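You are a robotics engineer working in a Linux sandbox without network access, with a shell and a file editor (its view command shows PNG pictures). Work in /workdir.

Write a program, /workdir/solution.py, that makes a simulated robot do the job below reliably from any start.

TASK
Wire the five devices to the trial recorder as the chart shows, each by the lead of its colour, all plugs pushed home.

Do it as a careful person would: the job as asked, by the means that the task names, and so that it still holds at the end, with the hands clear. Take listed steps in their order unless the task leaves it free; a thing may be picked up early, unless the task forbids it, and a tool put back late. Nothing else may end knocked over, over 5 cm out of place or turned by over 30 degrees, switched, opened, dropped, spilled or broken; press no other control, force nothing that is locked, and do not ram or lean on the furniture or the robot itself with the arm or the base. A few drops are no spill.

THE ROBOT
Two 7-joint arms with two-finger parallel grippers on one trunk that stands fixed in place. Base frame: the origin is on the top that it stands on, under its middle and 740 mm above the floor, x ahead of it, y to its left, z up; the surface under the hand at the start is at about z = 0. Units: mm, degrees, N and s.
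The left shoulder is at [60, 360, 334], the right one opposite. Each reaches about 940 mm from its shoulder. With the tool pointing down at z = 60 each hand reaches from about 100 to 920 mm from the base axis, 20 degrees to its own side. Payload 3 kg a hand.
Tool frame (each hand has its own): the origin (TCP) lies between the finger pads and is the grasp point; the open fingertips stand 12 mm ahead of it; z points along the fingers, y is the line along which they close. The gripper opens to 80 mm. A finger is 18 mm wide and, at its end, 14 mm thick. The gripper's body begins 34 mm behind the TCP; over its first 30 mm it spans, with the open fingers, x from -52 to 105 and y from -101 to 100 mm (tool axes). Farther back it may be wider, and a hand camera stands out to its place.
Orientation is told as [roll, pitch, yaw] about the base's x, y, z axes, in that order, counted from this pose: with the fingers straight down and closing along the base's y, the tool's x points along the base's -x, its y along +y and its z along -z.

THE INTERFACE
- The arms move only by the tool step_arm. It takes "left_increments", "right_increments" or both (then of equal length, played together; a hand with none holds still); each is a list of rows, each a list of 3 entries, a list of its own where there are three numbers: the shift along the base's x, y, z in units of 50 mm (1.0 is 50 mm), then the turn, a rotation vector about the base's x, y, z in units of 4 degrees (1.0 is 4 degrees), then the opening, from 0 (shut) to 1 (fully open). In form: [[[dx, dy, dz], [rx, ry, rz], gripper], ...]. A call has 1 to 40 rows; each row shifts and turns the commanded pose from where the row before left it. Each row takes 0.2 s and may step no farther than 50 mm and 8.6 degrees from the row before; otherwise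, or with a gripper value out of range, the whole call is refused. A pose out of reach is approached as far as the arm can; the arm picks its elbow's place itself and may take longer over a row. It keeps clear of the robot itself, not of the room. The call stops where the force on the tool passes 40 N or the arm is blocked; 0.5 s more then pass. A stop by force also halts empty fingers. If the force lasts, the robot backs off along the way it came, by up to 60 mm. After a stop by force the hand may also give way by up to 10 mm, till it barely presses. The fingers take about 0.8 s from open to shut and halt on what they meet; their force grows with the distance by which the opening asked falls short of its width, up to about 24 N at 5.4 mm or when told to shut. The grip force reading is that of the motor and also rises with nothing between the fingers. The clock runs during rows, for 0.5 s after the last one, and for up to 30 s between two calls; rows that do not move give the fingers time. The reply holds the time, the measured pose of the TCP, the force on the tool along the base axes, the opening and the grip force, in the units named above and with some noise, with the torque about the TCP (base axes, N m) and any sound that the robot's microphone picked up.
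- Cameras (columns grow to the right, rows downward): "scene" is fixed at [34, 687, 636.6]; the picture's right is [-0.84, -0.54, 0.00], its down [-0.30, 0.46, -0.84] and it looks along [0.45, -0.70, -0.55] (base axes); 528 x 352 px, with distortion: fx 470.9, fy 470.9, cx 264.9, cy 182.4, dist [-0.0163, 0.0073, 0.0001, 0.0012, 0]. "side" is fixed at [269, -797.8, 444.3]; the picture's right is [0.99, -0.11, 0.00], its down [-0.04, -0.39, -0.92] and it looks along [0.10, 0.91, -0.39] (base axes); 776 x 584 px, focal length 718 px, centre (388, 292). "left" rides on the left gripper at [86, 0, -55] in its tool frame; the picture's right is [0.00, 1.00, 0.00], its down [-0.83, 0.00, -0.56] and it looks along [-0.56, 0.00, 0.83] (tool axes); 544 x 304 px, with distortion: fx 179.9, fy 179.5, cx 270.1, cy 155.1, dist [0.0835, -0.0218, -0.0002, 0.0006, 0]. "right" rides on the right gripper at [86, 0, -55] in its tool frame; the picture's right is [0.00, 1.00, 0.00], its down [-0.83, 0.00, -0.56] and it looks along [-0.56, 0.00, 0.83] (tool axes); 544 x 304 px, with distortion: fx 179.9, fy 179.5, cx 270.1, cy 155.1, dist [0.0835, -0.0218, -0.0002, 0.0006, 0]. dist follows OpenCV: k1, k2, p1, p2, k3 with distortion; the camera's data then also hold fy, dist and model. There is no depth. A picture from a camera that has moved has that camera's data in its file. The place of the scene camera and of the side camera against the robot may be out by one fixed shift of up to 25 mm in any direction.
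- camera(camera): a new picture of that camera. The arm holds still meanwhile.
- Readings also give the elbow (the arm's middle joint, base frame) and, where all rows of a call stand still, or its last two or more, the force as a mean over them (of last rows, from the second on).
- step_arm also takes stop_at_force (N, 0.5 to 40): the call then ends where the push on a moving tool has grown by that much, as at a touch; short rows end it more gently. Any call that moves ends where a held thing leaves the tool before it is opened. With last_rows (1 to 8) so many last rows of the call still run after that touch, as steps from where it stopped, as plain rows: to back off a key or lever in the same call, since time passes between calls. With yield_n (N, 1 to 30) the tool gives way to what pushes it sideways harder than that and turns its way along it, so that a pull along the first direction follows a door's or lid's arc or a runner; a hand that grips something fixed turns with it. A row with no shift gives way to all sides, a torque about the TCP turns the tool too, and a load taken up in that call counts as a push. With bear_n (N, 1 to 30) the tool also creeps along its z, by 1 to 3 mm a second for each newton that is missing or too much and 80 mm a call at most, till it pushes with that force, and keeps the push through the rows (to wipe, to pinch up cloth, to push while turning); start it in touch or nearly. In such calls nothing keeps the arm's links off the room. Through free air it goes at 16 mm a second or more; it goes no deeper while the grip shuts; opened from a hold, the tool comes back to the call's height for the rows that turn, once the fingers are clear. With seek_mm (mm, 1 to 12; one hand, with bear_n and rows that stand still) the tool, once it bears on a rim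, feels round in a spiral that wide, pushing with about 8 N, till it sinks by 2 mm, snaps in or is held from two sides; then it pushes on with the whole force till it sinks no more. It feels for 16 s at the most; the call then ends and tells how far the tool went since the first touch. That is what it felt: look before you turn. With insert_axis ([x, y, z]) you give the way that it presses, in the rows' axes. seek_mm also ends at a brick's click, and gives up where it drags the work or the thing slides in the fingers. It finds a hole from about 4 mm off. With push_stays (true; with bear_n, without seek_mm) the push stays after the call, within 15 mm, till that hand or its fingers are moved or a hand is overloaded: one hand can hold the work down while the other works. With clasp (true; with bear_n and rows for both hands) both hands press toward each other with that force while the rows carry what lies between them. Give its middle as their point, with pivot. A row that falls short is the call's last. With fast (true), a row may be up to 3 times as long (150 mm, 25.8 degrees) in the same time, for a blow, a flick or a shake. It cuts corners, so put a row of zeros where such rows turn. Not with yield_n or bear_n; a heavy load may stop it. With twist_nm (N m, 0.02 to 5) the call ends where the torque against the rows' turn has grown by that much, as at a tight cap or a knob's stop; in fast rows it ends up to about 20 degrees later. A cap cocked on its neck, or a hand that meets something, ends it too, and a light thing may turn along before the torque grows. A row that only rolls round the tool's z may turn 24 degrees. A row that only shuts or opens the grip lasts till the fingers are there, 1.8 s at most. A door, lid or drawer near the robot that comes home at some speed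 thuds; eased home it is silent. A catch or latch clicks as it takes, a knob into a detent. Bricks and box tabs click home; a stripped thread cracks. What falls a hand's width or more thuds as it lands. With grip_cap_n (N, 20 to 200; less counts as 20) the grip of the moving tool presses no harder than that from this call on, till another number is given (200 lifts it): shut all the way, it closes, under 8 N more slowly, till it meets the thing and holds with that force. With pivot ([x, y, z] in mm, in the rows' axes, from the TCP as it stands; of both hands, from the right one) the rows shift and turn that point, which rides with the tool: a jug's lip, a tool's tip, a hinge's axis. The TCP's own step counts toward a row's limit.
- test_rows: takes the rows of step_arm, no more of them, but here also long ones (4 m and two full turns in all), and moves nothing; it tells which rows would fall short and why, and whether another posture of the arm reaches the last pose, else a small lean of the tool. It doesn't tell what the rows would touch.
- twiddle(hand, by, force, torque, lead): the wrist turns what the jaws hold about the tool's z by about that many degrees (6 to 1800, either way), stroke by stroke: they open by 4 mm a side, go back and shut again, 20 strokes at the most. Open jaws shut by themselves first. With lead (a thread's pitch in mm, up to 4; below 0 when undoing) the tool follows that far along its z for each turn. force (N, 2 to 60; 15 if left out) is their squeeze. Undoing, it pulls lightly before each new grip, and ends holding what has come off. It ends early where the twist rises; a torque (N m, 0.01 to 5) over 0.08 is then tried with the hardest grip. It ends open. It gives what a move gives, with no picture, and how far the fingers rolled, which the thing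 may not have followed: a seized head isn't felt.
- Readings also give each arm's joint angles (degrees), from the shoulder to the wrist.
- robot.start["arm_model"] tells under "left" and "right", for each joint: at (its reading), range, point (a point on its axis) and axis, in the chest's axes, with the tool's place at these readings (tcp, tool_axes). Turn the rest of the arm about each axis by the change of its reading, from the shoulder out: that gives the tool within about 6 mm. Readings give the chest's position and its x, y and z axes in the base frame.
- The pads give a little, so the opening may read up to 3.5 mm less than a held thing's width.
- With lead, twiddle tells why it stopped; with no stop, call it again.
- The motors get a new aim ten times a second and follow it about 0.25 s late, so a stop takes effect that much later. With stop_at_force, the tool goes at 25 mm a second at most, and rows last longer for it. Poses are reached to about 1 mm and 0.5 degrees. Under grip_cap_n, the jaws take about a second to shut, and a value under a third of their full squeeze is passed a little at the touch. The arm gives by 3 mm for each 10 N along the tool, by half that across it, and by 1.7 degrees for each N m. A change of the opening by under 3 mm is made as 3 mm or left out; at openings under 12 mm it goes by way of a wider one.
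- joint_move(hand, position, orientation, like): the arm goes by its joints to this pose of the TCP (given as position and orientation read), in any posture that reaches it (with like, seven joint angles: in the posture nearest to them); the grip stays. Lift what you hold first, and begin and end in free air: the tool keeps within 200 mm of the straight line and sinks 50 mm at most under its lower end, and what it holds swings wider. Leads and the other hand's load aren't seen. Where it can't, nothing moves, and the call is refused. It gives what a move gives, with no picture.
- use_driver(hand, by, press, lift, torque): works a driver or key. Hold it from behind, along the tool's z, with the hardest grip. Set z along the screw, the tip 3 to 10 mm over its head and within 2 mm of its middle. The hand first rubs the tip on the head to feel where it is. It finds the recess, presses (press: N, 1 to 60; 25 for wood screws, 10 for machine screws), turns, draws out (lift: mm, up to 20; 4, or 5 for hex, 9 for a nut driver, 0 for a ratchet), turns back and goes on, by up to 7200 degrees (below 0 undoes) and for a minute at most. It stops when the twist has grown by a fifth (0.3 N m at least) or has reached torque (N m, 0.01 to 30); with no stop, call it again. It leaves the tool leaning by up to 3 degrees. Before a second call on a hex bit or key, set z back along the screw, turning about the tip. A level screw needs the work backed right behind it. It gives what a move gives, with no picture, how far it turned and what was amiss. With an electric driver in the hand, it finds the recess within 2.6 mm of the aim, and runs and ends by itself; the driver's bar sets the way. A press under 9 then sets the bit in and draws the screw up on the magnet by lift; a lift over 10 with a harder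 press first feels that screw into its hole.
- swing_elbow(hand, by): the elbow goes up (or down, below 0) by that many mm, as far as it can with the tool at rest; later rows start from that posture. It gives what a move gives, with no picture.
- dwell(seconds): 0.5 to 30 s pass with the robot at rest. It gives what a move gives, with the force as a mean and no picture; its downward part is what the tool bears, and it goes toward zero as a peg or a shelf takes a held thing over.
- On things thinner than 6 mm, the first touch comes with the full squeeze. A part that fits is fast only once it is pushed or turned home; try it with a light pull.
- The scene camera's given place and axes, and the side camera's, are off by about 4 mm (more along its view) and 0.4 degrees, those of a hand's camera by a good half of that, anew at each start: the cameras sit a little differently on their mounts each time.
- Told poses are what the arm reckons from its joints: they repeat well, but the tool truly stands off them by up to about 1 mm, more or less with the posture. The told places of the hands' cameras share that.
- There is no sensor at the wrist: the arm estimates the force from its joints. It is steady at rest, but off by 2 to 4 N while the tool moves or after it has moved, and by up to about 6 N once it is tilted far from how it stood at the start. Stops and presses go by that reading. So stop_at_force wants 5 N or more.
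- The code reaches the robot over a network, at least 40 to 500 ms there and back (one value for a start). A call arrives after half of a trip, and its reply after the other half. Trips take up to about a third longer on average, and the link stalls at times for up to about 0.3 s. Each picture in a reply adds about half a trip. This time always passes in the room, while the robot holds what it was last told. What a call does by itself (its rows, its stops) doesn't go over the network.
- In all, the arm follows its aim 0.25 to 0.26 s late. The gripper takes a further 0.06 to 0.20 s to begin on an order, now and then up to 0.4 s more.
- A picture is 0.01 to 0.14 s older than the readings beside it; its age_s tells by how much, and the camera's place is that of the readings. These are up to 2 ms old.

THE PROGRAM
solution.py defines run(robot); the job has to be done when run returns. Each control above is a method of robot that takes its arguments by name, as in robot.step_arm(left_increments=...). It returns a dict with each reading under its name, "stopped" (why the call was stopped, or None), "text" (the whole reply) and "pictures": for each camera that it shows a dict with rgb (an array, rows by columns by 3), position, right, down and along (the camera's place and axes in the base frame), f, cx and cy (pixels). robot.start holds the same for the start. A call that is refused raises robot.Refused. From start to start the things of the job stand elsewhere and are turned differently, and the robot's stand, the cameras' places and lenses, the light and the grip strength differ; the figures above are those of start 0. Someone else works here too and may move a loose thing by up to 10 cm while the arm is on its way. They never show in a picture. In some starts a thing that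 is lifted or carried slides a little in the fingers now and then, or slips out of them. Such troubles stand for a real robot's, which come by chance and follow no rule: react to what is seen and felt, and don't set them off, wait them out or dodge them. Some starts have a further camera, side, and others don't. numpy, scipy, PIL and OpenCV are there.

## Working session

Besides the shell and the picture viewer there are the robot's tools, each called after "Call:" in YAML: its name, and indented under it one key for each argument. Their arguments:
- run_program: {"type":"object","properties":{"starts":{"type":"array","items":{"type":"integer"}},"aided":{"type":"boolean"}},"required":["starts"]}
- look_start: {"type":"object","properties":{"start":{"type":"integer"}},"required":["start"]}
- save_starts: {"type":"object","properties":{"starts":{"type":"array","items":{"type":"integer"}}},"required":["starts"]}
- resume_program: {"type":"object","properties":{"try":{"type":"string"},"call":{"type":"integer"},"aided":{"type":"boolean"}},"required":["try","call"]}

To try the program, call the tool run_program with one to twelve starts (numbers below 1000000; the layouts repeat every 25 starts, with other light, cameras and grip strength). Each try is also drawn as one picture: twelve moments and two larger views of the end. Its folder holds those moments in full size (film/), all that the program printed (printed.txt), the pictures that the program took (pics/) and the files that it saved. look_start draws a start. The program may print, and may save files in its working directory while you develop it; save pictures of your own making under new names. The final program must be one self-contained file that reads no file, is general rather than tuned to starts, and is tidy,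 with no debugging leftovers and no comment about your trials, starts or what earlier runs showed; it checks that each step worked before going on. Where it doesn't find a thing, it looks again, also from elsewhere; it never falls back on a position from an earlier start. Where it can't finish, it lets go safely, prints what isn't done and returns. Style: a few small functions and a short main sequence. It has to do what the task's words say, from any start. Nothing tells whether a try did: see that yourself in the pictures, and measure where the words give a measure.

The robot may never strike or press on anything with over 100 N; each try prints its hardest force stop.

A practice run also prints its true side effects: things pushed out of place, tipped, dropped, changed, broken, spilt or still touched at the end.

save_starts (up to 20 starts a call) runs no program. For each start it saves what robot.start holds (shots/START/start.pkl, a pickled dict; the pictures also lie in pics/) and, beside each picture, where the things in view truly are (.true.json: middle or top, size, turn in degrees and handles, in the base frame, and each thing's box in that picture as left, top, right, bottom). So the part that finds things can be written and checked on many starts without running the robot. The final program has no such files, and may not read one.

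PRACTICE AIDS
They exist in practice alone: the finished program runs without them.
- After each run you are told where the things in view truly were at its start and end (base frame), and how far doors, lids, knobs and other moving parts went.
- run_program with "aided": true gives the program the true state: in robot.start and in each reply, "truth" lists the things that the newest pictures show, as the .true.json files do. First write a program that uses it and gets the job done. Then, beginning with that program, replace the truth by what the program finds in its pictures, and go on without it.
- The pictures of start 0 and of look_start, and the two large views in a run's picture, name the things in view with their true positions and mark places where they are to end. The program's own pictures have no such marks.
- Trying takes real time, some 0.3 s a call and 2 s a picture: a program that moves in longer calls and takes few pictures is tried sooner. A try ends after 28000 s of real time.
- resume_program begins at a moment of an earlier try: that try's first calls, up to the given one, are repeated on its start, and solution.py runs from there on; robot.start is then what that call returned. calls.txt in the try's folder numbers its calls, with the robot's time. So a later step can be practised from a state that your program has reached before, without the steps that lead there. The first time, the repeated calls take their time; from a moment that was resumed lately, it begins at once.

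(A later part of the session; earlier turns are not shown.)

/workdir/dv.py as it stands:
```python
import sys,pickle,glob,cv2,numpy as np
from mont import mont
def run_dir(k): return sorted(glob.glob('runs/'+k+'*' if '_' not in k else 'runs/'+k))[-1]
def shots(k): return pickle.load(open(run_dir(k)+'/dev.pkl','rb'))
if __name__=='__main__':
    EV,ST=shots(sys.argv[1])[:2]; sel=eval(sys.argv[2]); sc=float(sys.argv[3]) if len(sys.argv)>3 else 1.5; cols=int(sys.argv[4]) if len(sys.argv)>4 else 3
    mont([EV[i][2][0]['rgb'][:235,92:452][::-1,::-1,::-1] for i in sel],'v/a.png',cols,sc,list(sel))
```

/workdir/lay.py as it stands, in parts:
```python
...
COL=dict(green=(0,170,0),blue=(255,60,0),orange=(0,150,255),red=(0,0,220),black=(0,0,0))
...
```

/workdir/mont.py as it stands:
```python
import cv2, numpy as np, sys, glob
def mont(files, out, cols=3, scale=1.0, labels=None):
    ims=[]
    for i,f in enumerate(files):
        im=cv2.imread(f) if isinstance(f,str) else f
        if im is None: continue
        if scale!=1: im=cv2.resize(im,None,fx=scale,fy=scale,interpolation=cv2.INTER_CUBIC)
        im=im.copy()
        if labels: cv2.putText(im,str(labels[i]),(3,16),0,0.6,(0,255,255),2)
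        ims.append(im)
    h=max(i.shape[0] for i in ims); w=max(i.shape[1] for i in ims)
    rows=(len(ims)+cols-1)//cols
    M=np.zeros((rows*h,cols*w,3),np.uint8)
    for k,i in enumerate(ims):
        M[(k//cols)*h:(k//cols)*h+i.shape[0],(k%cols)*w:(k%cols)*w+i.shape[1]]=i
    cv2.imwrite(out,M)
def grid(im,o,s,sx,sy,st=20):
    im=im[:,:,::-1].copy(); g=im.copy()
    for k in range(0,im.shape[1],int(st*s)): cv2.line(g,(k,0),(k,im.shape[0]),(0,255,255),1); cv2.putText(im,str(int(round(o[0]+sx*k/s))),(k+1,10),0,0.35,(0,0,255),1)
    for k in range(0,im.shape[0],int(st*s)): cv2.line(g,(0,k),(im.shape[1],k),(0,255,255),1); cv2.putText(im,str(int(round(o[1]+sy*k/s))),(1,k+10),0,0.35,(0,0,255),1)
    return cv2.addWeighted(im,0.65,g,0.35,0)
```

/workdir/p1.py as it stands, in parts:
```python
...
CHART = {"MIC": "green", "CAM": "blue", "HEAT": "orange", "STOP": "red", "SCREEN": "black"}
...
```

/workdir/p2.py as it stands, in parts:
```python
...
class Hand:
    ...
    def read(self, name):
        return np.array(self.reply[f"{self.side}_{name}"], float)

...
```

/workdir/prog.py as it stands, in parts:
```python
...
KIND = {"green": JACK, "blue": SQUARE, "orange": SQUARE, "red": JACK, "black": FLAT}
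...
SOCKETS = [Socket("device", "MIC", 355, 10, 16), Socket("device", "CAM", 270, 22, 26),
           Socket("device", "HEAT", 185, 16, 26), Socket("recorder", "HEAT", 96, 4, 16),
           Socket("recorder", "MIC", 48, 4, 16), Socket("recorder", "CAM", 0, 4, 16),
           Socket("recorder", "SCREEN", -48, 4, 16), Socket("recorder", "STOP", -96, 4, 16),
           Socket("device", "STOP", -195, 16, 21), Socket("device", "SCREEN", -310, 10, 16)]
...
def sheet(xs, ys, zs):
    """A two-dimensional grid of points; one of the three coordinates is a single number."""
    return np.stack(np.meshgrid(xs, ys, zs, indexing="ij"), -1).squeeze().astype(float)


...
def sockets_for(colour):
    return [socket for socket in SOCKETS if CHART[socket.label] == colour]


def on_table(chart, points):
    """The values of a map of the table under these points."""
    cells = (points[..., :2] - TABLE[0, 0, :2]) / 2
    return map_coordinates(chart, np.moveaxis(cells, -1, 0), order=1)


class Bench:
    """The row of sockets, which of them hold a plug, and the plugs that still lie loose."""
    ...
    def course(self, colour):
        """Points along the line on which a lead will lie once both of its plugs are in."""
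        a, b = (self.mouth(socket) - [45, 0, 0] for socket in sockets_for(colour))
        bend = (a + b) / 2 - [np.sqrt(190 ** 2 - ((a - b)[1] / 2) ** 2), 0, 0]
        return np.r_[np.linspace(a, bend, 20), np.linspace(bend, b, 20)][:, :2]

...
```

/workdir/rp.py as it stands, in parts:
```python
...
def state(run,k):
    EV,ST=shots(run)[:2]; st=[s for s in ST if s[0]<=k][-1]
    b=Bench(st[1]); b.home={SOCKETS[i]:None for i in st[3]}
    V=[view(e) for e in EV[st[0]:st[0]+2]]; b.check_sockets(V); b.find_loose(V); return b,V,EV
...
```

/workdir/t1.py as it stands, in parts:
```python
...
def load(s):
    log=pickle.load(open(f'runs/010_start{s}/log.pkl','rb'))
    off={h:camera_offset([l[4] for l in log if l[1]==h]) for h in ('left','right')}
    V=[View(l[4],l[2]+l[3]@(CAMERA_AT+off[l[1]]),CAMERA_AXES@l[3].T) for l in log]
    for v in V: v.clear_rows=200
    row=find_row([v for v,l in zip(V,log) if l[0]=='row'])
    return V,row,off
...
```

View /workdir/start0/pics/000_scene.png

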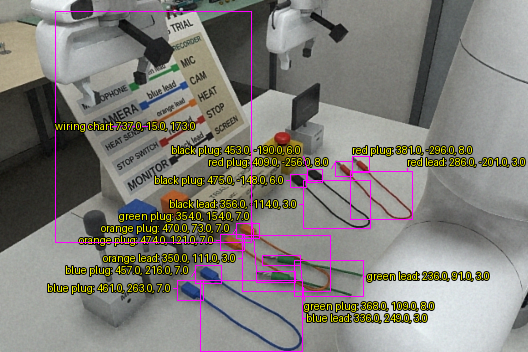

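View /workdir/start0/pics/000_side.png

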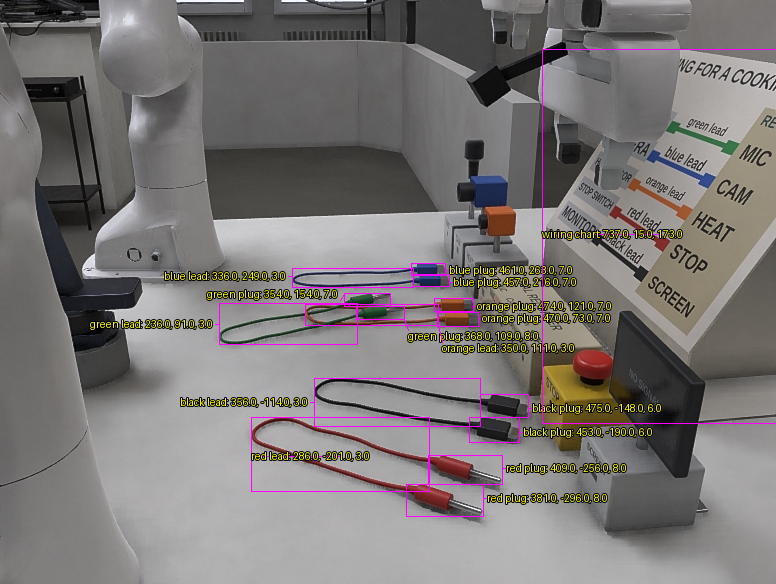

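```bash
cd /workdir && python sm.py '017_start2' '017_start11' '017_start14' | cut -c1-200; python top.py 4 017_start2:all
```

```text
== runs/017_start2
  ok: recMIC devMIC devHEAT
p17 h3/3 l ora (404,-85) y-39 s12 l27 h21 c0 recHEAT w16.1 ok unfold280
p20 h4/4 r red (412,-318) y-26 s12 l16 h21 c0 recSTOP w13.6 ok unfold280
  ok: devSTOP
p26 h6/6 r bla (332,-164) y5 s0 l10 h26 c274 recSCREEN w20.1 back42 ok unfold280
p29 h7/7 r bla (349,-214) y-39 s0 l10 h21 c249 devSCREEN w20.1 back36 !force(409,-359,99) w0.0 !force(388,-319,118) !force(391,-372,58) w0.0 ok !force(396,-238,204) unfold280
p32 h8/8 r blu (339,186) y2 s0 l10 h11 c126 ~devCAM w16.1 !force(320,208,45) !force(321,202,70) w0.0 !force(311,210,51) !force(315,200,53) w0.0 lay(290,240)
p35 h8/8 r blu (328,206) y8 s0 l10 h11 c99 ~devCAM w16.1 !force(319,214,42) !force(319,210,36) w0.0 !force(313,221,50) !force(318,210,54) w0.0 lay(284,260)
p38 h8/8 r blu (328,214) y8 s0 l22 h26 c788 devCAM w16.4 back46 !force(312,211,17) !force(310,210,87) w2.5 !force(305,214,50) NOTAKE
p41 h8/8 r blu (332,212) y12 s-12 l22 h26 c378 devCAM w16.1 back46 !force(306,209,19) !force(307,210,55) w3.1 !force(309,205,48) !force(307,204,52) w3.1 NOTAKE !force(334,130,114)
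p44 h3/6 views4 found10 PRESS recorder HEAT True unfold280
p48 h4/8 !force(412,-98,40) PRESS recorder SCREEN True
p50 h5/8 PRESS recorder STOP True
p52 h6/8 PRESS device STOP True unfold280
p54 h7/8 PRESS device SCREEN True unfold280
p56 h8/8 l blu (342,138) y5 s0 l16 h26 c205 recCAM w16.1 back46 !force(322,136,18) NOTAKE unfold280
p59 h7/8 !force(414,134,40) PRESS device HEAT True unfold280
p61 h8/8 l blu (336,138) y4 s0 l16 h26 c252 recCAM w16.1 back46 !force(315,136,17) NOTAKE unfold280
p64 h7/8 !force(412,134,40) PRESS device HEAT True unfold280
p66 h7/8 !force(412,-1,41) PRESS recorder MIC True
p68 h8/8 l blu (355,145) y5 s12 l10 h21 c220 recCAM w16.1 back40 !force(314,134,68) !force(324,139,97) w0.0 NOTAKE unfold280
  ok: devCAM*
p74 h9/9 l blu (344,137) y-1 s0 l10 h16 c780 recCAM w16.1 back36 !force(309,136,64) !force(319,136,106) w0.0 NOTAKE unfold280
p77 h9/9 l blu (344,119) y-48 s0 l10 h16 c292 recCAM !force(344,119,21) w16.1 back36 NOTIN !force(342,-2,20) lay(344,-2)
p80 h9/9
== runs/017_start11
  ok: recMIC devMIC* devHEAT recHEAT
p20 h4/4 unfold300 r red (460,-208) y-28 s12 l16 h16 c11 recSTOP w13.7 ok
  ok: devSTOP recSCREEN
p29 h7/7 r bla (361,-59) y-6 s12 l10 h16 c234 devSCREEN w20.3 back32 NOTIN !force(378,0,80) w1.6 !force(366,13,50) !force(339,-36,51) w0.0 lay(384,4)
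p32 h7/7 l blu (473,303) y31 s-12 l27 h16 c142 recCAM w16.4 back36 ok unfold280
p35 h8/8 l blu (457,354) y29 s0 l27 h26 c227 devCAM w16.0 back46 ok unfold280
p38 h9/9
== runs/017_start14
  ok: recMIC devMIC
p14 h2/2 r red (448,-279) y-26 s0 l22 h16 c0 recSTOP w13.8 ok unfold280
p17 h3/3 r red (430,-318) y-40 s0 l16 h21 c0 devSTOP w13.8 ok unfold280
  ok: devHEAT
p23 h5/5 views4 found10 l ora (470,-42) y-36 s12 l27 h26 c0 recHEAT w16.2 ok unfold280
p28 h6/6 views4 found10 l blu (425,295) y31 s0 l10 h16 c287 recCAM w16.2 back36 ok
p33 h7/7 l blu (404,334) y66 s0 l22 h26 c0 devCAM w15.9 ok unfold280
p36 h8/8 r bla (399,-99) y-19 s-12 l27 h21 c654 devSCREEN !force(391,-93,22) NOTAKE unfold280
  ok: recSCREEN*
p42 h9/9 r bla (392,-104) y9 s0 l10 h16 c232 devSCREEN w20.2 back32 !force(414,-237,89) NOTIN !force(378,-47,122) w0.0 !force(346,-15,42) !force(338,-85,100) w0.0 lay(384,-46)
p45 h9/9 r bla (382,-56) y53 s-12 l27 h16 c355 devSCREEN w20.5 NOSNAP unfold280
p48 h9/9 AIMFAIL r bla (402,-129) yaw98 hold16
p53 h9/9 r bla (401,-129) y99 s0 l6 h124 c1 ~devSCREEN w2.7 back100 POP lay(384,-106) unfold280
p55 h8/8 r bla (341,-146) y101 s-28 l10 h16 c557 devSCREEN w20.5 NOTIN lay(354,-106) unfold280
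p58 h8/8 r bla (358,-123) y32 s0 l10 h16 c179 devSCREEN w11.3 TIP NOTAKE
p61 h8/8 r bla (350,-116) y45 s0 l10 h16 c136 recSCREEN w11.6 TIP NOTAKE
p64 h8/8 AIMFAIL r bla (342,-108) yaw56 hold16
p67 h8/8 AIMFAIL r bla (341,-109) yaw56 hold21
p70 h8/8 AIMFAIL r bla (342,-108) yaw58 hold26 unfold280
p73 h8/8 r bla (344,-103) y61 s0 l10 h16 c114 recSCREEN w22.7 NOTAKE
p76 h8/8 AIMFAIL l bla (342,-105) yaw58 hold16 unfold280
p81 h8/8 r bla (347,-103) y62 s0 l10 h16 c65 recSCREEN w21.3 NOTAKE unfold280
p84 h8/8 r bla (345,-103) y63 s12 l22 h26 c97 recSCREEN w11.3 TIP NOTAKE unfold280
p87 h8/8 r bla (324,-99) y92 s0 l10 h16 c0 recSCREEN w22.4 NOTAKE
p90 h8/8 r bla (323,-99) y93 s0 l22 h21 c18 recSCREEN w22.4 NOTAKE unfold280
p93 h8/8/workdir/top.py:11: RuntimeWarning: divide by zero encountered in divide
  a=a*(170/np.median(a.reshape(-1,3),0)); b=b*(170/np.median(b.reshape(-1,3),0))
/workdir/top.py:11: RuntimeWarning: invalid value encountered in multiply
  a=a*(170/np.median(a.reshape(-1,3),0)); b=b*(170/np.median(b.reshape(-1,3),0))
/workdir/top.py:12: RuntimeWarning: invalid value encountered in cast
  return np.ascontiguousarray(np.where(m,a,b).clip(0,255).astype(np.uint8)[...,::-1])
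```

View /workdir/v/a.png

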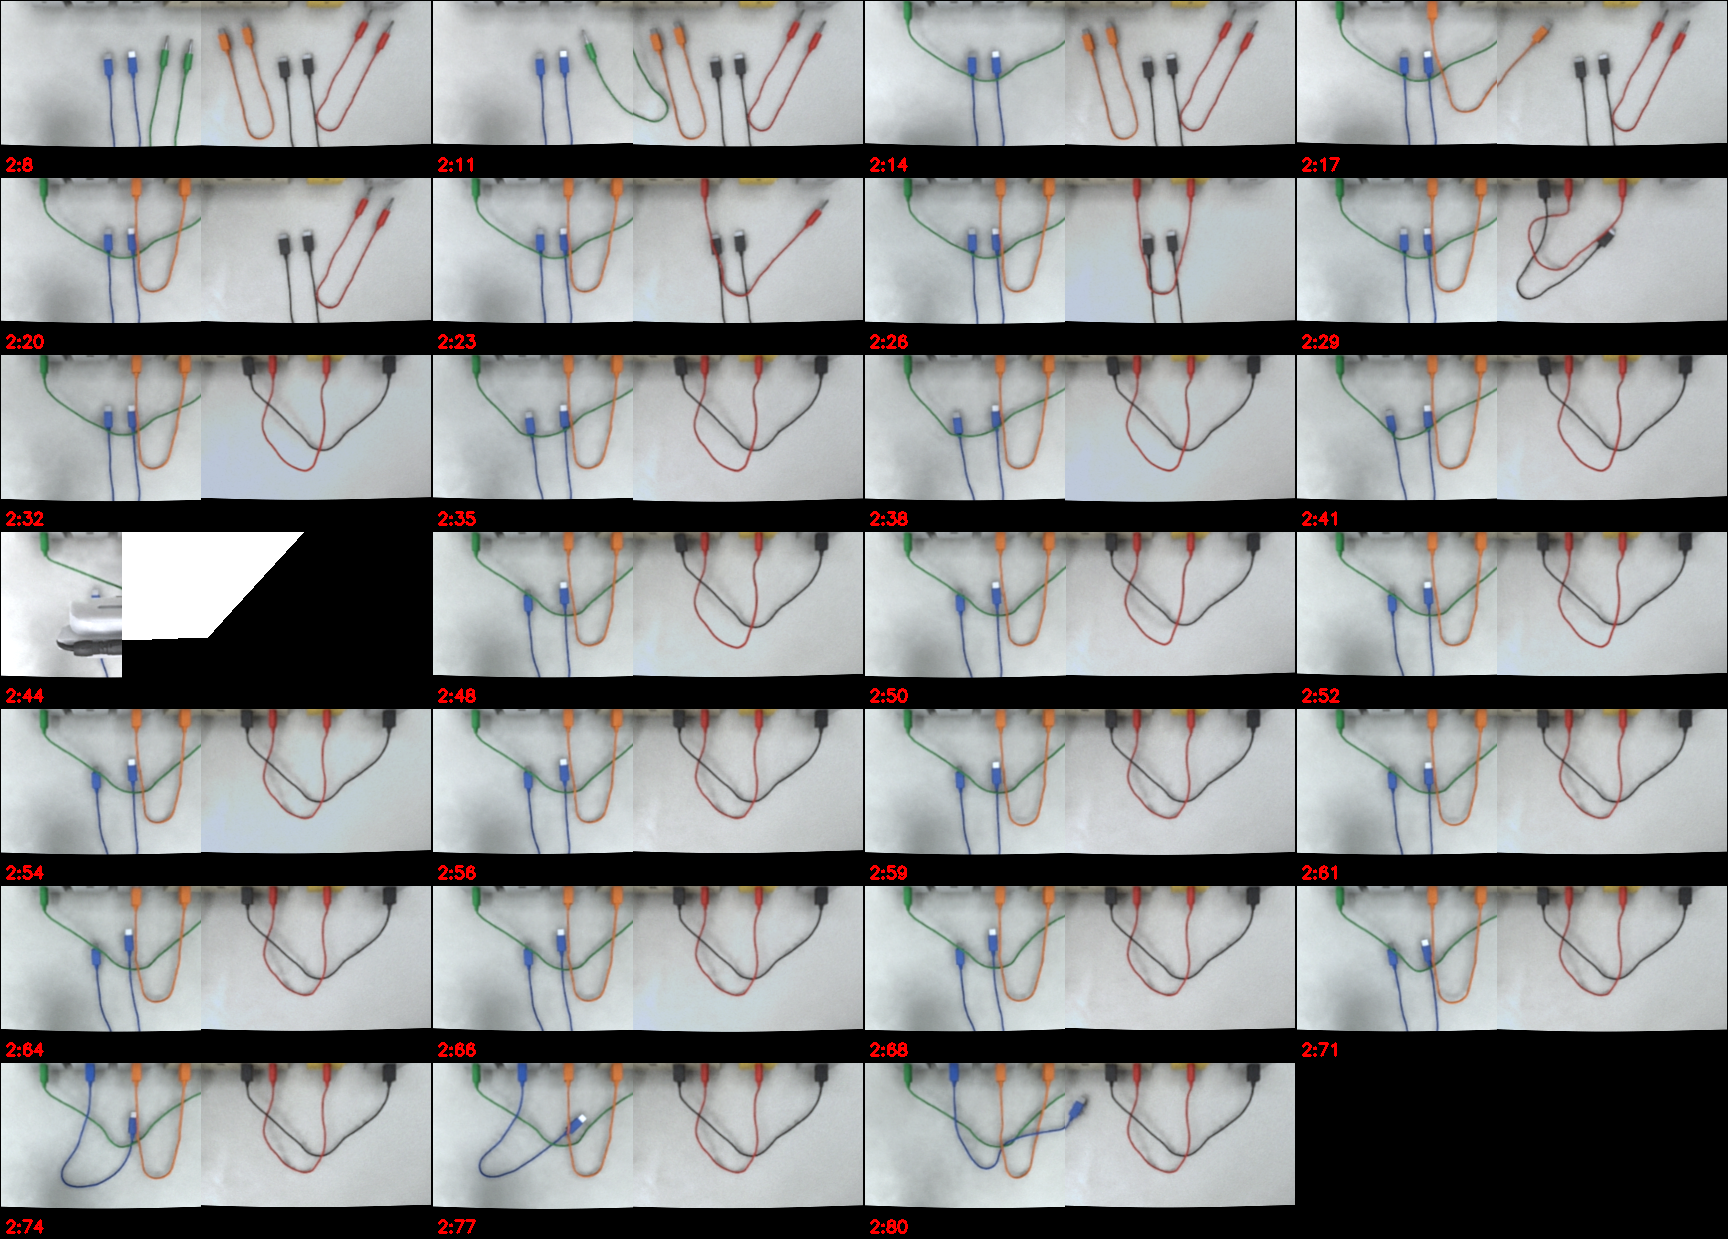

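```bash
cd /workdir && cat dv.py; sed -n '/pic41/,/pic48/p' runs/017_start2/dev.txt | cut -c1-170 | head -40; python dv.py 017_start2 '[43,44,45,46]'
```

```text
import sys,pickle,glob,cv2,numpy as np
from mont import mont
def run_dir(k): return sorted(glob.glob('runs/'+k+'*' if '_' not in k else 'runs/'+k))[-1]
def shots(k): return pickle.load(open(run_dir(k)+'/dev.pkl','rb'))
if __name__=='__main__':
    EV,ST=shots(sys.argv[1])[:2]; sel=eval(sys.argv[2]); sc=float(sys.argv[3]) if len(sys.argv)>3 else 1.5; cols=int(sys.argv[4]) if len(sys.argv)>4 else 3
    mont([EV[i][2][0]['rgb'][:235,92:452][::-1,::-1,::-1] for i in sel],'v/a.png',cols,sc,list(sel))
SURVEY pic41 t688 home 8 filled 8 blu(333,212,13) blu(341,139,4)
  out dHEA:-1.5 dMIC:0.0 dSCR:0.0 dSTO:-2.5 rHEA:-2.5 rMIC:0.5 rSCR:2.0 rSTO:-0.5
 plan right blue (333.1,212.3) yaw13 fit0.82 skew12 lean22 hold26 op37 c726 cost3640 -> devCAM
 aim pic43 right blue (332.6,212.3) yaw12 fit0.87 skew-12 lean22 hold26 op37 c378 cost773 -> devCAM
   grip (318.8,210.8,15.9) w 16.1 F (-0.7,-1.6,-1.7)
 * back46
   .t706 (306.9,209.5,19.0) F (5.2,-1.2,-1.3) w 16.1  stopped in row 2 (right hand): the force on the tool changed by as muc
   .t708 (310.8,210.3,17.6) F (0.8,-2.4,-2.3) w 16.1  
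   .t712 (307.8,210.4,55.6) F (4.9,1.6,-4.0) w 36.6  stopped in row 4 (right hand): the force on the tool changed by as muc
   .t714 (305.6,210.9,54.7) F (9.7,3.4,-3.9) w 36.6  
   grip (307.5,206.2,53.7) w 3.1 F (9.2,-8.7,-2.0)
   .t717 (309.0,205.4,48.3) F (5.9,-7.1,-3.0) w 2.8  stopped in row 1 (right hand): the force on the tool changed by as muc
   .t718 (307.3,207.8,54.2) F (11.2,-12.0,-3.8) w 2.8  
   .t723 (307.6,204.4,52.5) F (4.9,2.5,-5.2) w 36.3  stopped in row 1 (right hand): the force on the tool changed by as muc
   .t725 (304.0,209.2,54.3) F (8.0,-3.8,-3.5) w 36.9  
   grip (306.1,206.7,53.0) w 3.1 F (9.9,-10.0,-1.8)
 take None 3.1
   .t729 (334.1,130.9,114.5) F (8.5,16.2,-11.7) w 77.8  stopped in row 5 (right hand): the force on the tool passed its limit 
SURVEY pic44 t738 home 3 filled 6 blu(341,140,4) blu(328,213,4) red(456,-261,-4) bla(381,34,-61)
  out dHEA:-1.0 dMIC:0.5 rHEA:9.0 rMIC:-5.0 rSCR:3.5 rSTO:18.5
 * views4 found10
   .t753 (415.4,46.2,40.4) F (-3.5,2.2,1.0) w 9.3  
   .t754 (415.6,46.0,40.2) F (-8.3,2.6,1.8) w 9.3  
   .t756 (415.8,46.2,40.5) F (-15.1,2.3,0.9) w 9.3  
   .t757 (415.9,46.3,40.6) F (-21.0,2.5,0.3) w 9.3  
   .t758 (416.0,46.1,40.5) F (-27.1,3.6,1.3) w 9.3  
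   .t760 (416.1,46.2,40.5) F (-34.5,3.4,2.2) w 9.3  
 PRESS recorder HEAT True
 * unfold280
SURVEY pic48 t775 home 4 filled 8 blu(327,210,2) blu(341,138,4)
```

View /workdir/v/a.png

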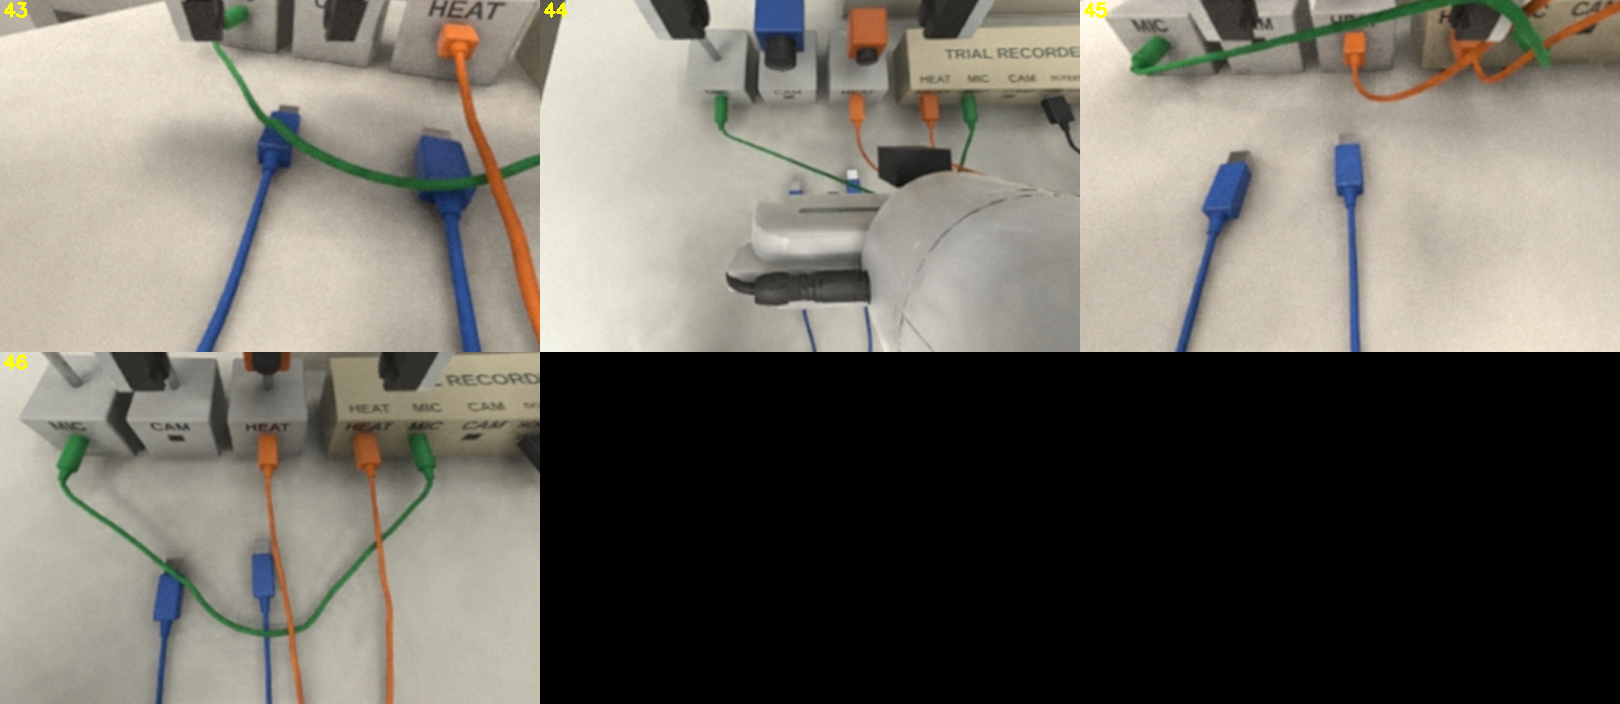

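```bash
cd /workdir && cat > course.py <<'EOF'
from rp import *
import glob,pickle
acc={c:np.zeros((200,450)) for c in KIND}; n={c:0 for c in KIND}
G=sheet(np.arange(0,-400,-2.),np.arange(470,-430,-2.),0)
for d in sorted(glob.glob('runs/017_*')):
    run=d[5:]; EV,ST=shots(run)[:2]; done=set()
    for st in ST:
        new=[c for c in KIND if c not in done and all(SOCKETS.index(s) in st[2] for s in sockets_for(c))]
        if not new: continue
        b,V,_=state(run,st[0])
        for c in new:
            done.add(c); acc[c]=np.maximum(acc[c],on_table(b.cords[c],G+b.row)); n[c]+=1
pickle.dump(acc,open('v/course.pkl','wb'))
EOF
python course.py; cat > course2.py <<'EOF'
from prog import *
import pickle
acc=pickle.load(open('v/course.pkl','rb')); b=Bench(np.zeros(3)); ims=[]
for c in KIND:
    im=cv2.resize((255-255*acc[c].clip(0,1)).astype(np.uint8),None,fx=2,fy=2)[:300]; im=cv2.cvtColor(im,cv2.COLOR_GRAY2BGR)
    for x in range(0,300,50): cv2.line(im,(0,x),(900,x),(230,200,200),1)
    for p in b.course(c): cv2.circle(im,(int(470-p[1]),int(-p[0])),2,(0,0,255),-1)
    cv2.putText(im,c,(5,290),0,.7,(255,0,0),2); ims.append(im)
ims.append(0*ims[0]); cv2.imwrite('v/a.png',np.vstack([np.hstack(ims[i:i+2]) for i in (0,2,4)]))
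EOF
python course2.py
```

```text
(no output)
```

View /workdir/v/a.png

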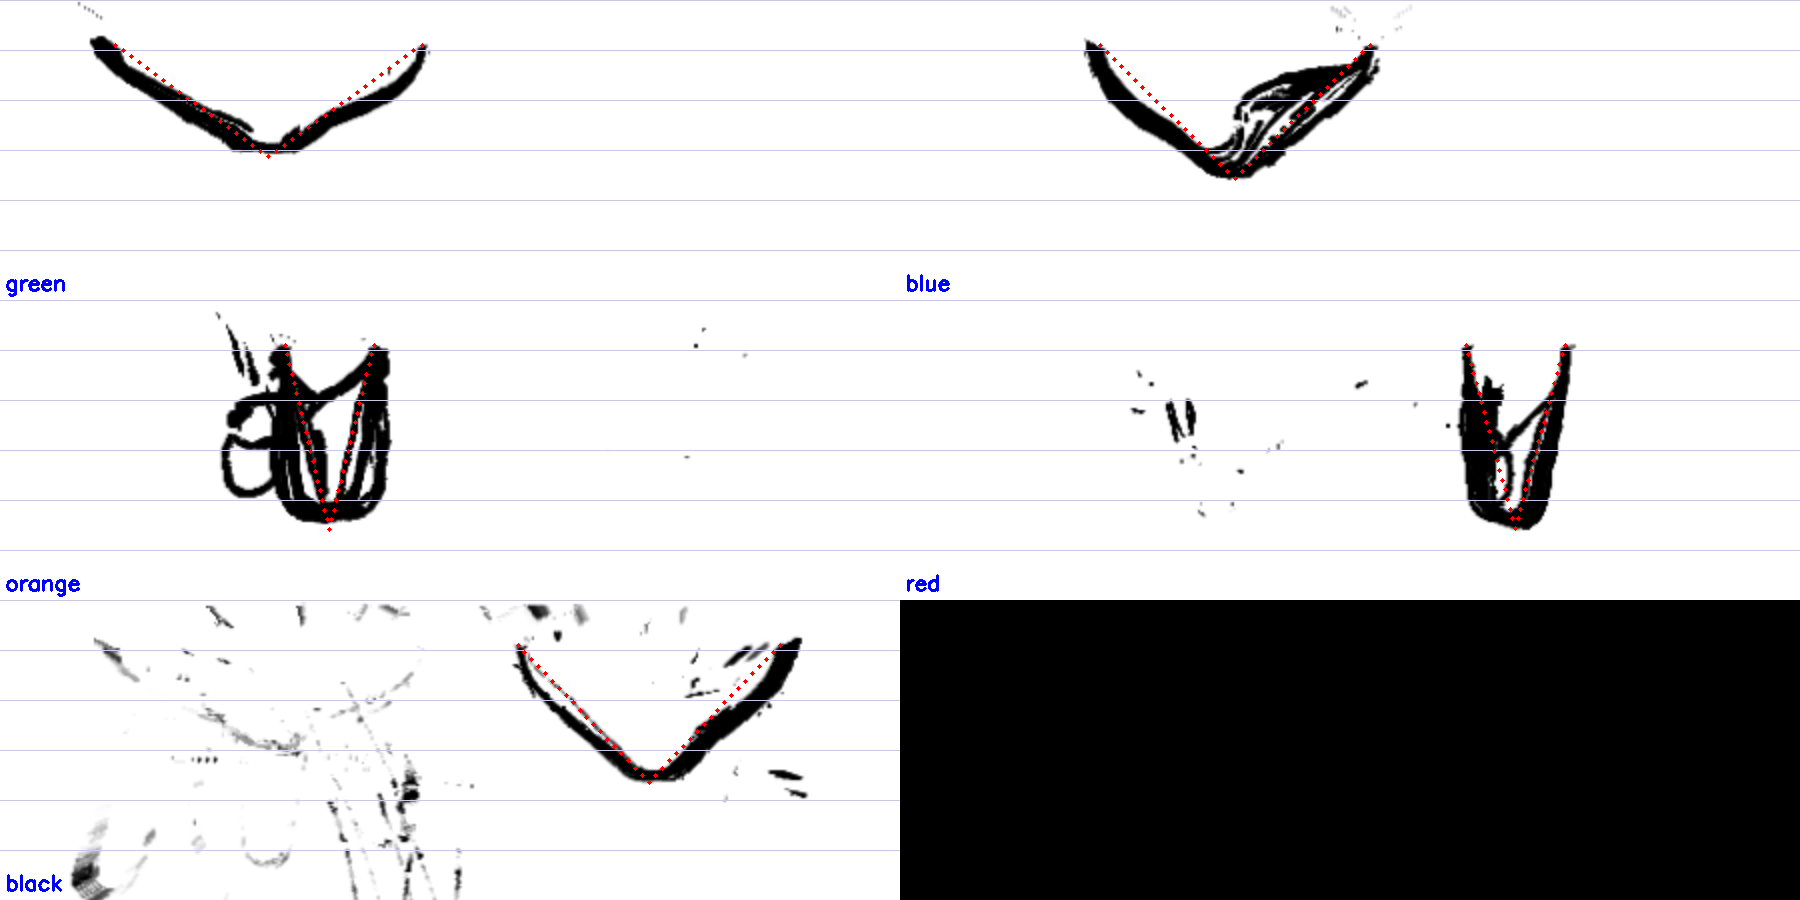

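```bash
cd /workdir && cat lay.py; python - <<'EOF'
import json,glob
d=json.load(open(glob.glob('/workdir/shots/0/pics/*scene*.true.json')[0]))
print(type(d)); 
for t in (d if isinstance(d,list) else d.get('things',d))[:30]: print(str(t)[:200])
EOF
```

```text
import json,glob,numpy as np,cv2
from p1 import *
COL=dict(green=(0,170,0),blue=(255,60,0),orange=(0,150,255),red=(0,0,220),black=(0,0,0))
def things(s):
    out={}
    for f in sorted(glob.glob(f'shots/{s}/pics/*.true.json')):
        for t in json.load(open(f))['things']: out[(t['name'],*t['centre'])]=t
    return list(out.values())
def layout(s):
    T=things(s); L={}
    for c in COL:
        P=[(np.array(t['centre'])+heading(t['yaw']+90)*({JACK:-10,SQUARE:-1.5,FLAT:.5}[KIND[c]]),wrap(t['yaw']+90)) for t in T if t['name']==c+' plug']
        le=[t for t in T if t['name']==c+' lead']
        L[c]=(P,le[0] if le else None)
    ch=[t for t in T if 'chart' in t['name']]
    return L,(ch[0]['centre'] if ch else None)
if __name__=='__main__':
    ims=[]
    for s in range(25):
        L,ch=layout(s); im=np.full((190,340,3),255,np.uint8)
        y0=round((ch[1])/50)*50; F=460 if ch[0]<715 else 510
        X=lambda p:(int(170-(p[1]-y0)*.4),int(15+(F-p[0])*.4))
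        for so in SOCKETS: cv2.rectangle(im,X((F+30,y0+so.along+10)),X((F,y0+so.along-10)),COL[CHART[so.label]],-1)
        cv2.line(im,(0,15),(340,15),(150,150,150))
        for c,(P,le) in L.items():
            for at,yaw in P:
                cv2.line(im,X(at-16*heading(yaw)),X(at+16*heading(yaw)),COL[c],5); cv2.line(im,X(at),X(at+(16+KIND[c].tip)*heading(yaw)),(120,120,120),2)
            if le:
                k=le['corners']; cv2.polylines(im,[np.array([X(p) for p in k])],True,COL[c],1)
        cv2.putText(im,'%d F%d y%d'%(s,F,y0),(4,184),0,.5,(0,0,0)); cv2.rectangle(im,(0,0),(339,189),(0,0,0)); ims.append(im)
        print(s,ch,end='; ')
    cv2.imwrite('v/a.png',np.vstack([np.hstack(ims[i:i+5]) for i in range(0,25,5)]))
<class 'dict'>
{'name': 'green lead', 'centre': [236.0, 91.0, 3.0], 'corners': [[322.0, 142.0, 7.0], [154.0, 82.0, 2.0], [164.0, 49.0, 2.0], [336.0, 98.0, 9.0]], 'top_z': 9.0, 'box': [294, 260, 363, 296]}
{'name': 'green plug', 'centre': [354.0, 154.0, 7.0], 'size': [15.0, 15.0, 72.0], 'yaw': -71.0, 'tilt': 90, 'foot_top_z': [-1.0, 16.0], 'box': [256, 271, 295, 282]}
{'name': 'green plug', 'centre': [368.0, 109.0, 8.0], 'size': [15.0, 15.0, 72.0], 'yaw': -72.0, 'tilt': 88, 'foot_top_z': [-1.0, 17.0], 'box': [262, 255, 300, 265]}
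{'name': 'blue lead', 'centre': [336.0, 249.0, 3.0], 'corners': [[255.0, 272.0, 2.0], [251.0, 243.0, 2.0], [432.0, 217.0, 7.0], [436.0, 265.0, 7.0]], 'top_z': 7.0, 'box': [200, 280, 302, 351]}
{'name': 'blue plug', 'centre': [461.0, 263.0, 7.0], 'size': [17.0, 14.0, 55.0], 'yaw': -94.0, 'tilt': 90, 'foot_top_z': [0.0, 14.0], 'box': [177, 280, 203, 300]}
{'name': 'blue plug', 'centre': [457.0, 216.0, 7.0], 'size': [17.0, 14.0, 55.0], 'yaw': -94.0, 'tilt': 90, 'foot_top_z': [0.0, 14.0], 'box': [195, 265, 221, 283]}
{'name': 'orange lead', 'centre': [350.0, 111.0, 3.0], 'corners': [[272.0, 138.0, 6.0], [271.0, 101.0, 4.0], [445.0, 76.0, 7.0], [448.0, 124.0, 7.0]], 'top_z': 7.0, 'box': [242, 235, 330, 291]}
{'name': 'orange plug', 'centre': [474.0, 121.0, 7.0], 'size': [17.0, 14.0, 55.0], 'yaw': -96.0, 'tilt': 90, 'foot_top_z': [0.0, 14.0], 'box': [220, 234, 244, 250]}
{'name': 'orange plug', 'centre': [470.0, 73.0, 7.0], 'size': [17.0, 14.0, 55.0], 'yaw': -97.0, 'tilt': 90, 'foot_top_z': [0.0, 14.0], 'box': [236, 223, 259, 238]}
{'name': 'red lead', 'centre': [286.0, -201.0, 3.0], 'corners': [[232.0, -140.0, 2.0], [208.0, -168.0, 2.0], [353.0, -277.0, 7.0], [381.0, -237.0, 7.0]], 'top_z': 7.0, 'box': [350, 171, 412, 219]}
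{'name': 'red plug', 'centre': [409.0, -256.0, 8.0], 'size': [15.0, 15.0, 72.0], 'yaw': -124.0, 'tilt': 90, 'foot_top_z': [0.0, 15.0], 'box': [335, 161, 352, 176]}
{'name': 'red plug', 'centre': [381.0, -296.0, 8.0], 'size': [15.0, 15.0, 72.0], 'yaw': -124.0, 'tilt': 90, 'foot_top_z': [0.0, 15.0], 'box': [352, 156, 369, 172]}
{'name': 'black lead', 'centre': [356.0, -114.0, 3.0], 'corners': [[291.0, -65.0, 2.0], [274.0, -96.0, 2.0], [432.0, -180.0, 6.0], [454.0, -137.0, 6.0]], 'top_z': 6.0, 'box': [303, 180, 370, 228]}
{'name': 'black plug', 'centre': [475.0, -148.0, 6.0], 'size': [21.0, 12.0, 51.0], 'yaw': -117.0, 'tilt': 90, 'foot_top_z': [0.0, 12.0], 'box': [290, 174, 306, 187]}
{'name': 'black plug', 'centre': [453.0, -190.0, 6.0], 'size': [21.0, 12.0, 51.0], 'yaw': -117.0, 'tilt': 90, 'foot_top_z': [0.0, 12.0], 'box': [307, 169, 322, 182]}
{'name': 'wiring chart', 'centre': [737.0, 15.0, 173.0], 'size': [420.0, 194.0, 345.0], 'yaw': -89.0, 'tilt': 0, 'foot_top_z': [0.0, 345.0], 'box': [55, 11, 251, 242]}
```

```bash
cd /workdir && python - <<'EOF'
s=open('lay.py').read()
s=s.replace("        cv2.line(im,(0,15),(340,15),(150,150,150))\n","""        cv2.line(im,(0,15),(340,15),(150,150,150))
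        for c in COL:
            a,b=[so.along for so in SOCKETS if CHART[so.label]==c]; h=abs(a-b)/2; m=(a+b)/2+y0; D=60+np.sqrt(155**2-(h-28)**2)
            cv2.polylines(im,[np.array([X((F-x,m+y)) for x,y in ((0,h),(60,h),(D,28),(D,-28),(60,-h),(0,-h))])],False,tuple(int(.35*v+165) for v in COL[c]),2)
""").replace("if le:","if 0:").replace("print(s,ch,end='; ')","")
open('lay.py','w').write(s)
EOF
python lay.py
```

```text
(no output)
```

View /workdir/v/a.png

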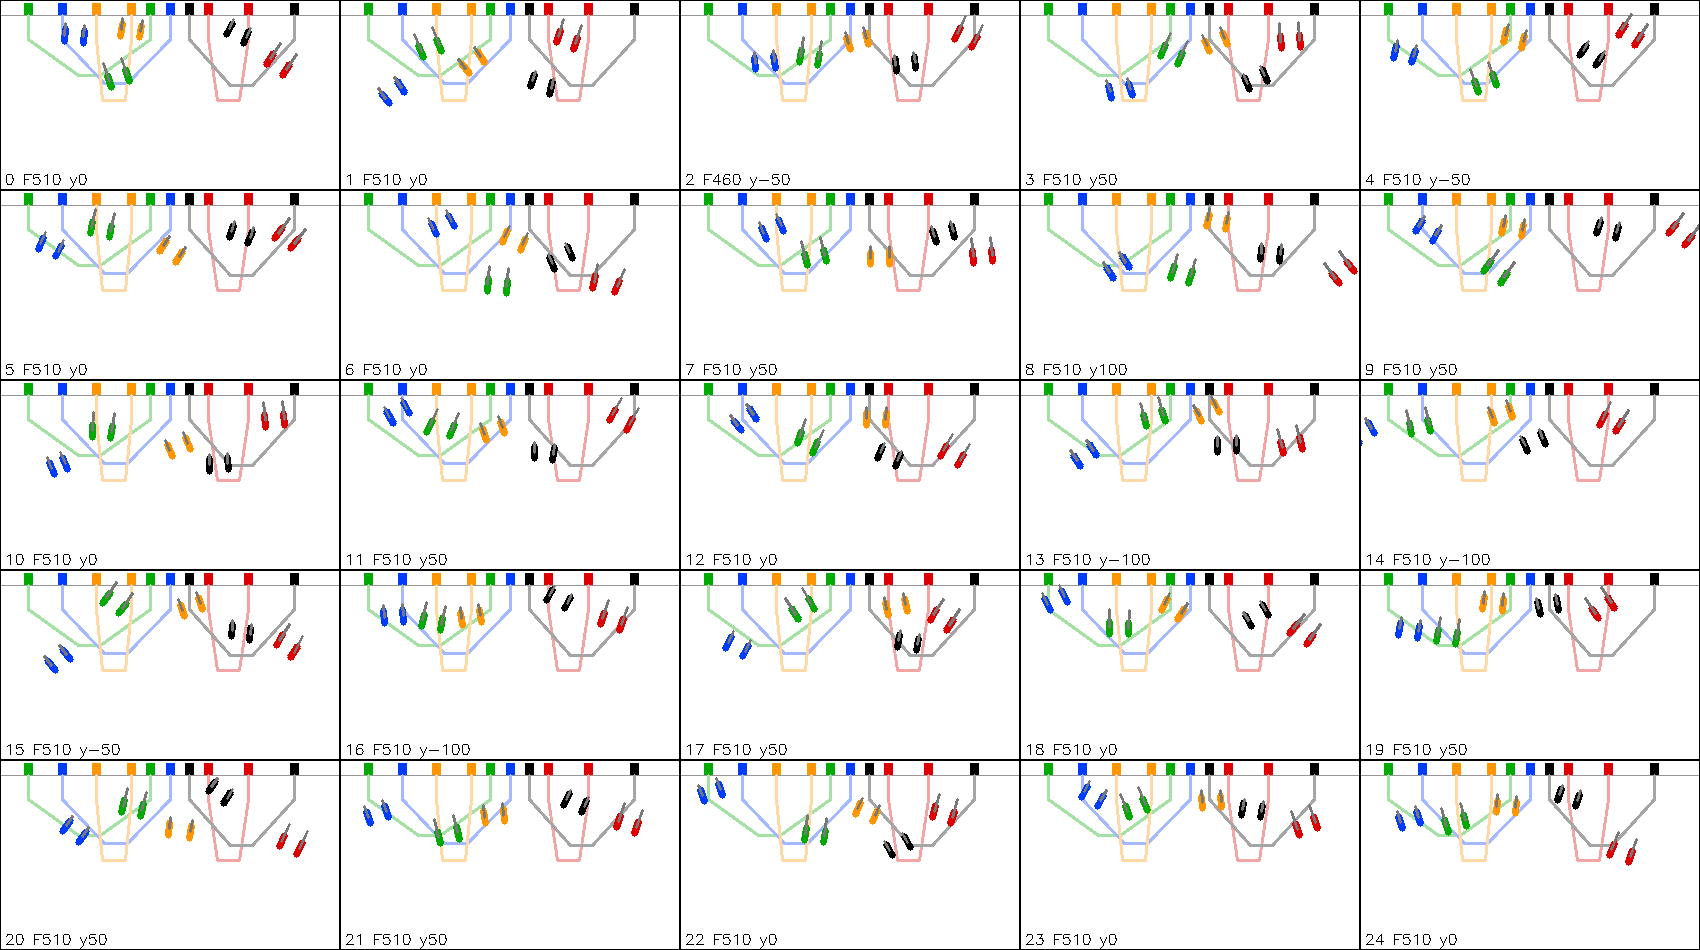

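```bash
cd /workdir && python top.py 3 017_start14:33,36,39,42,45,48,53,55,58,61,73,87 017_start11:23,26,29,32,35,38 2>/dev/null
```

```text
(no output)
```

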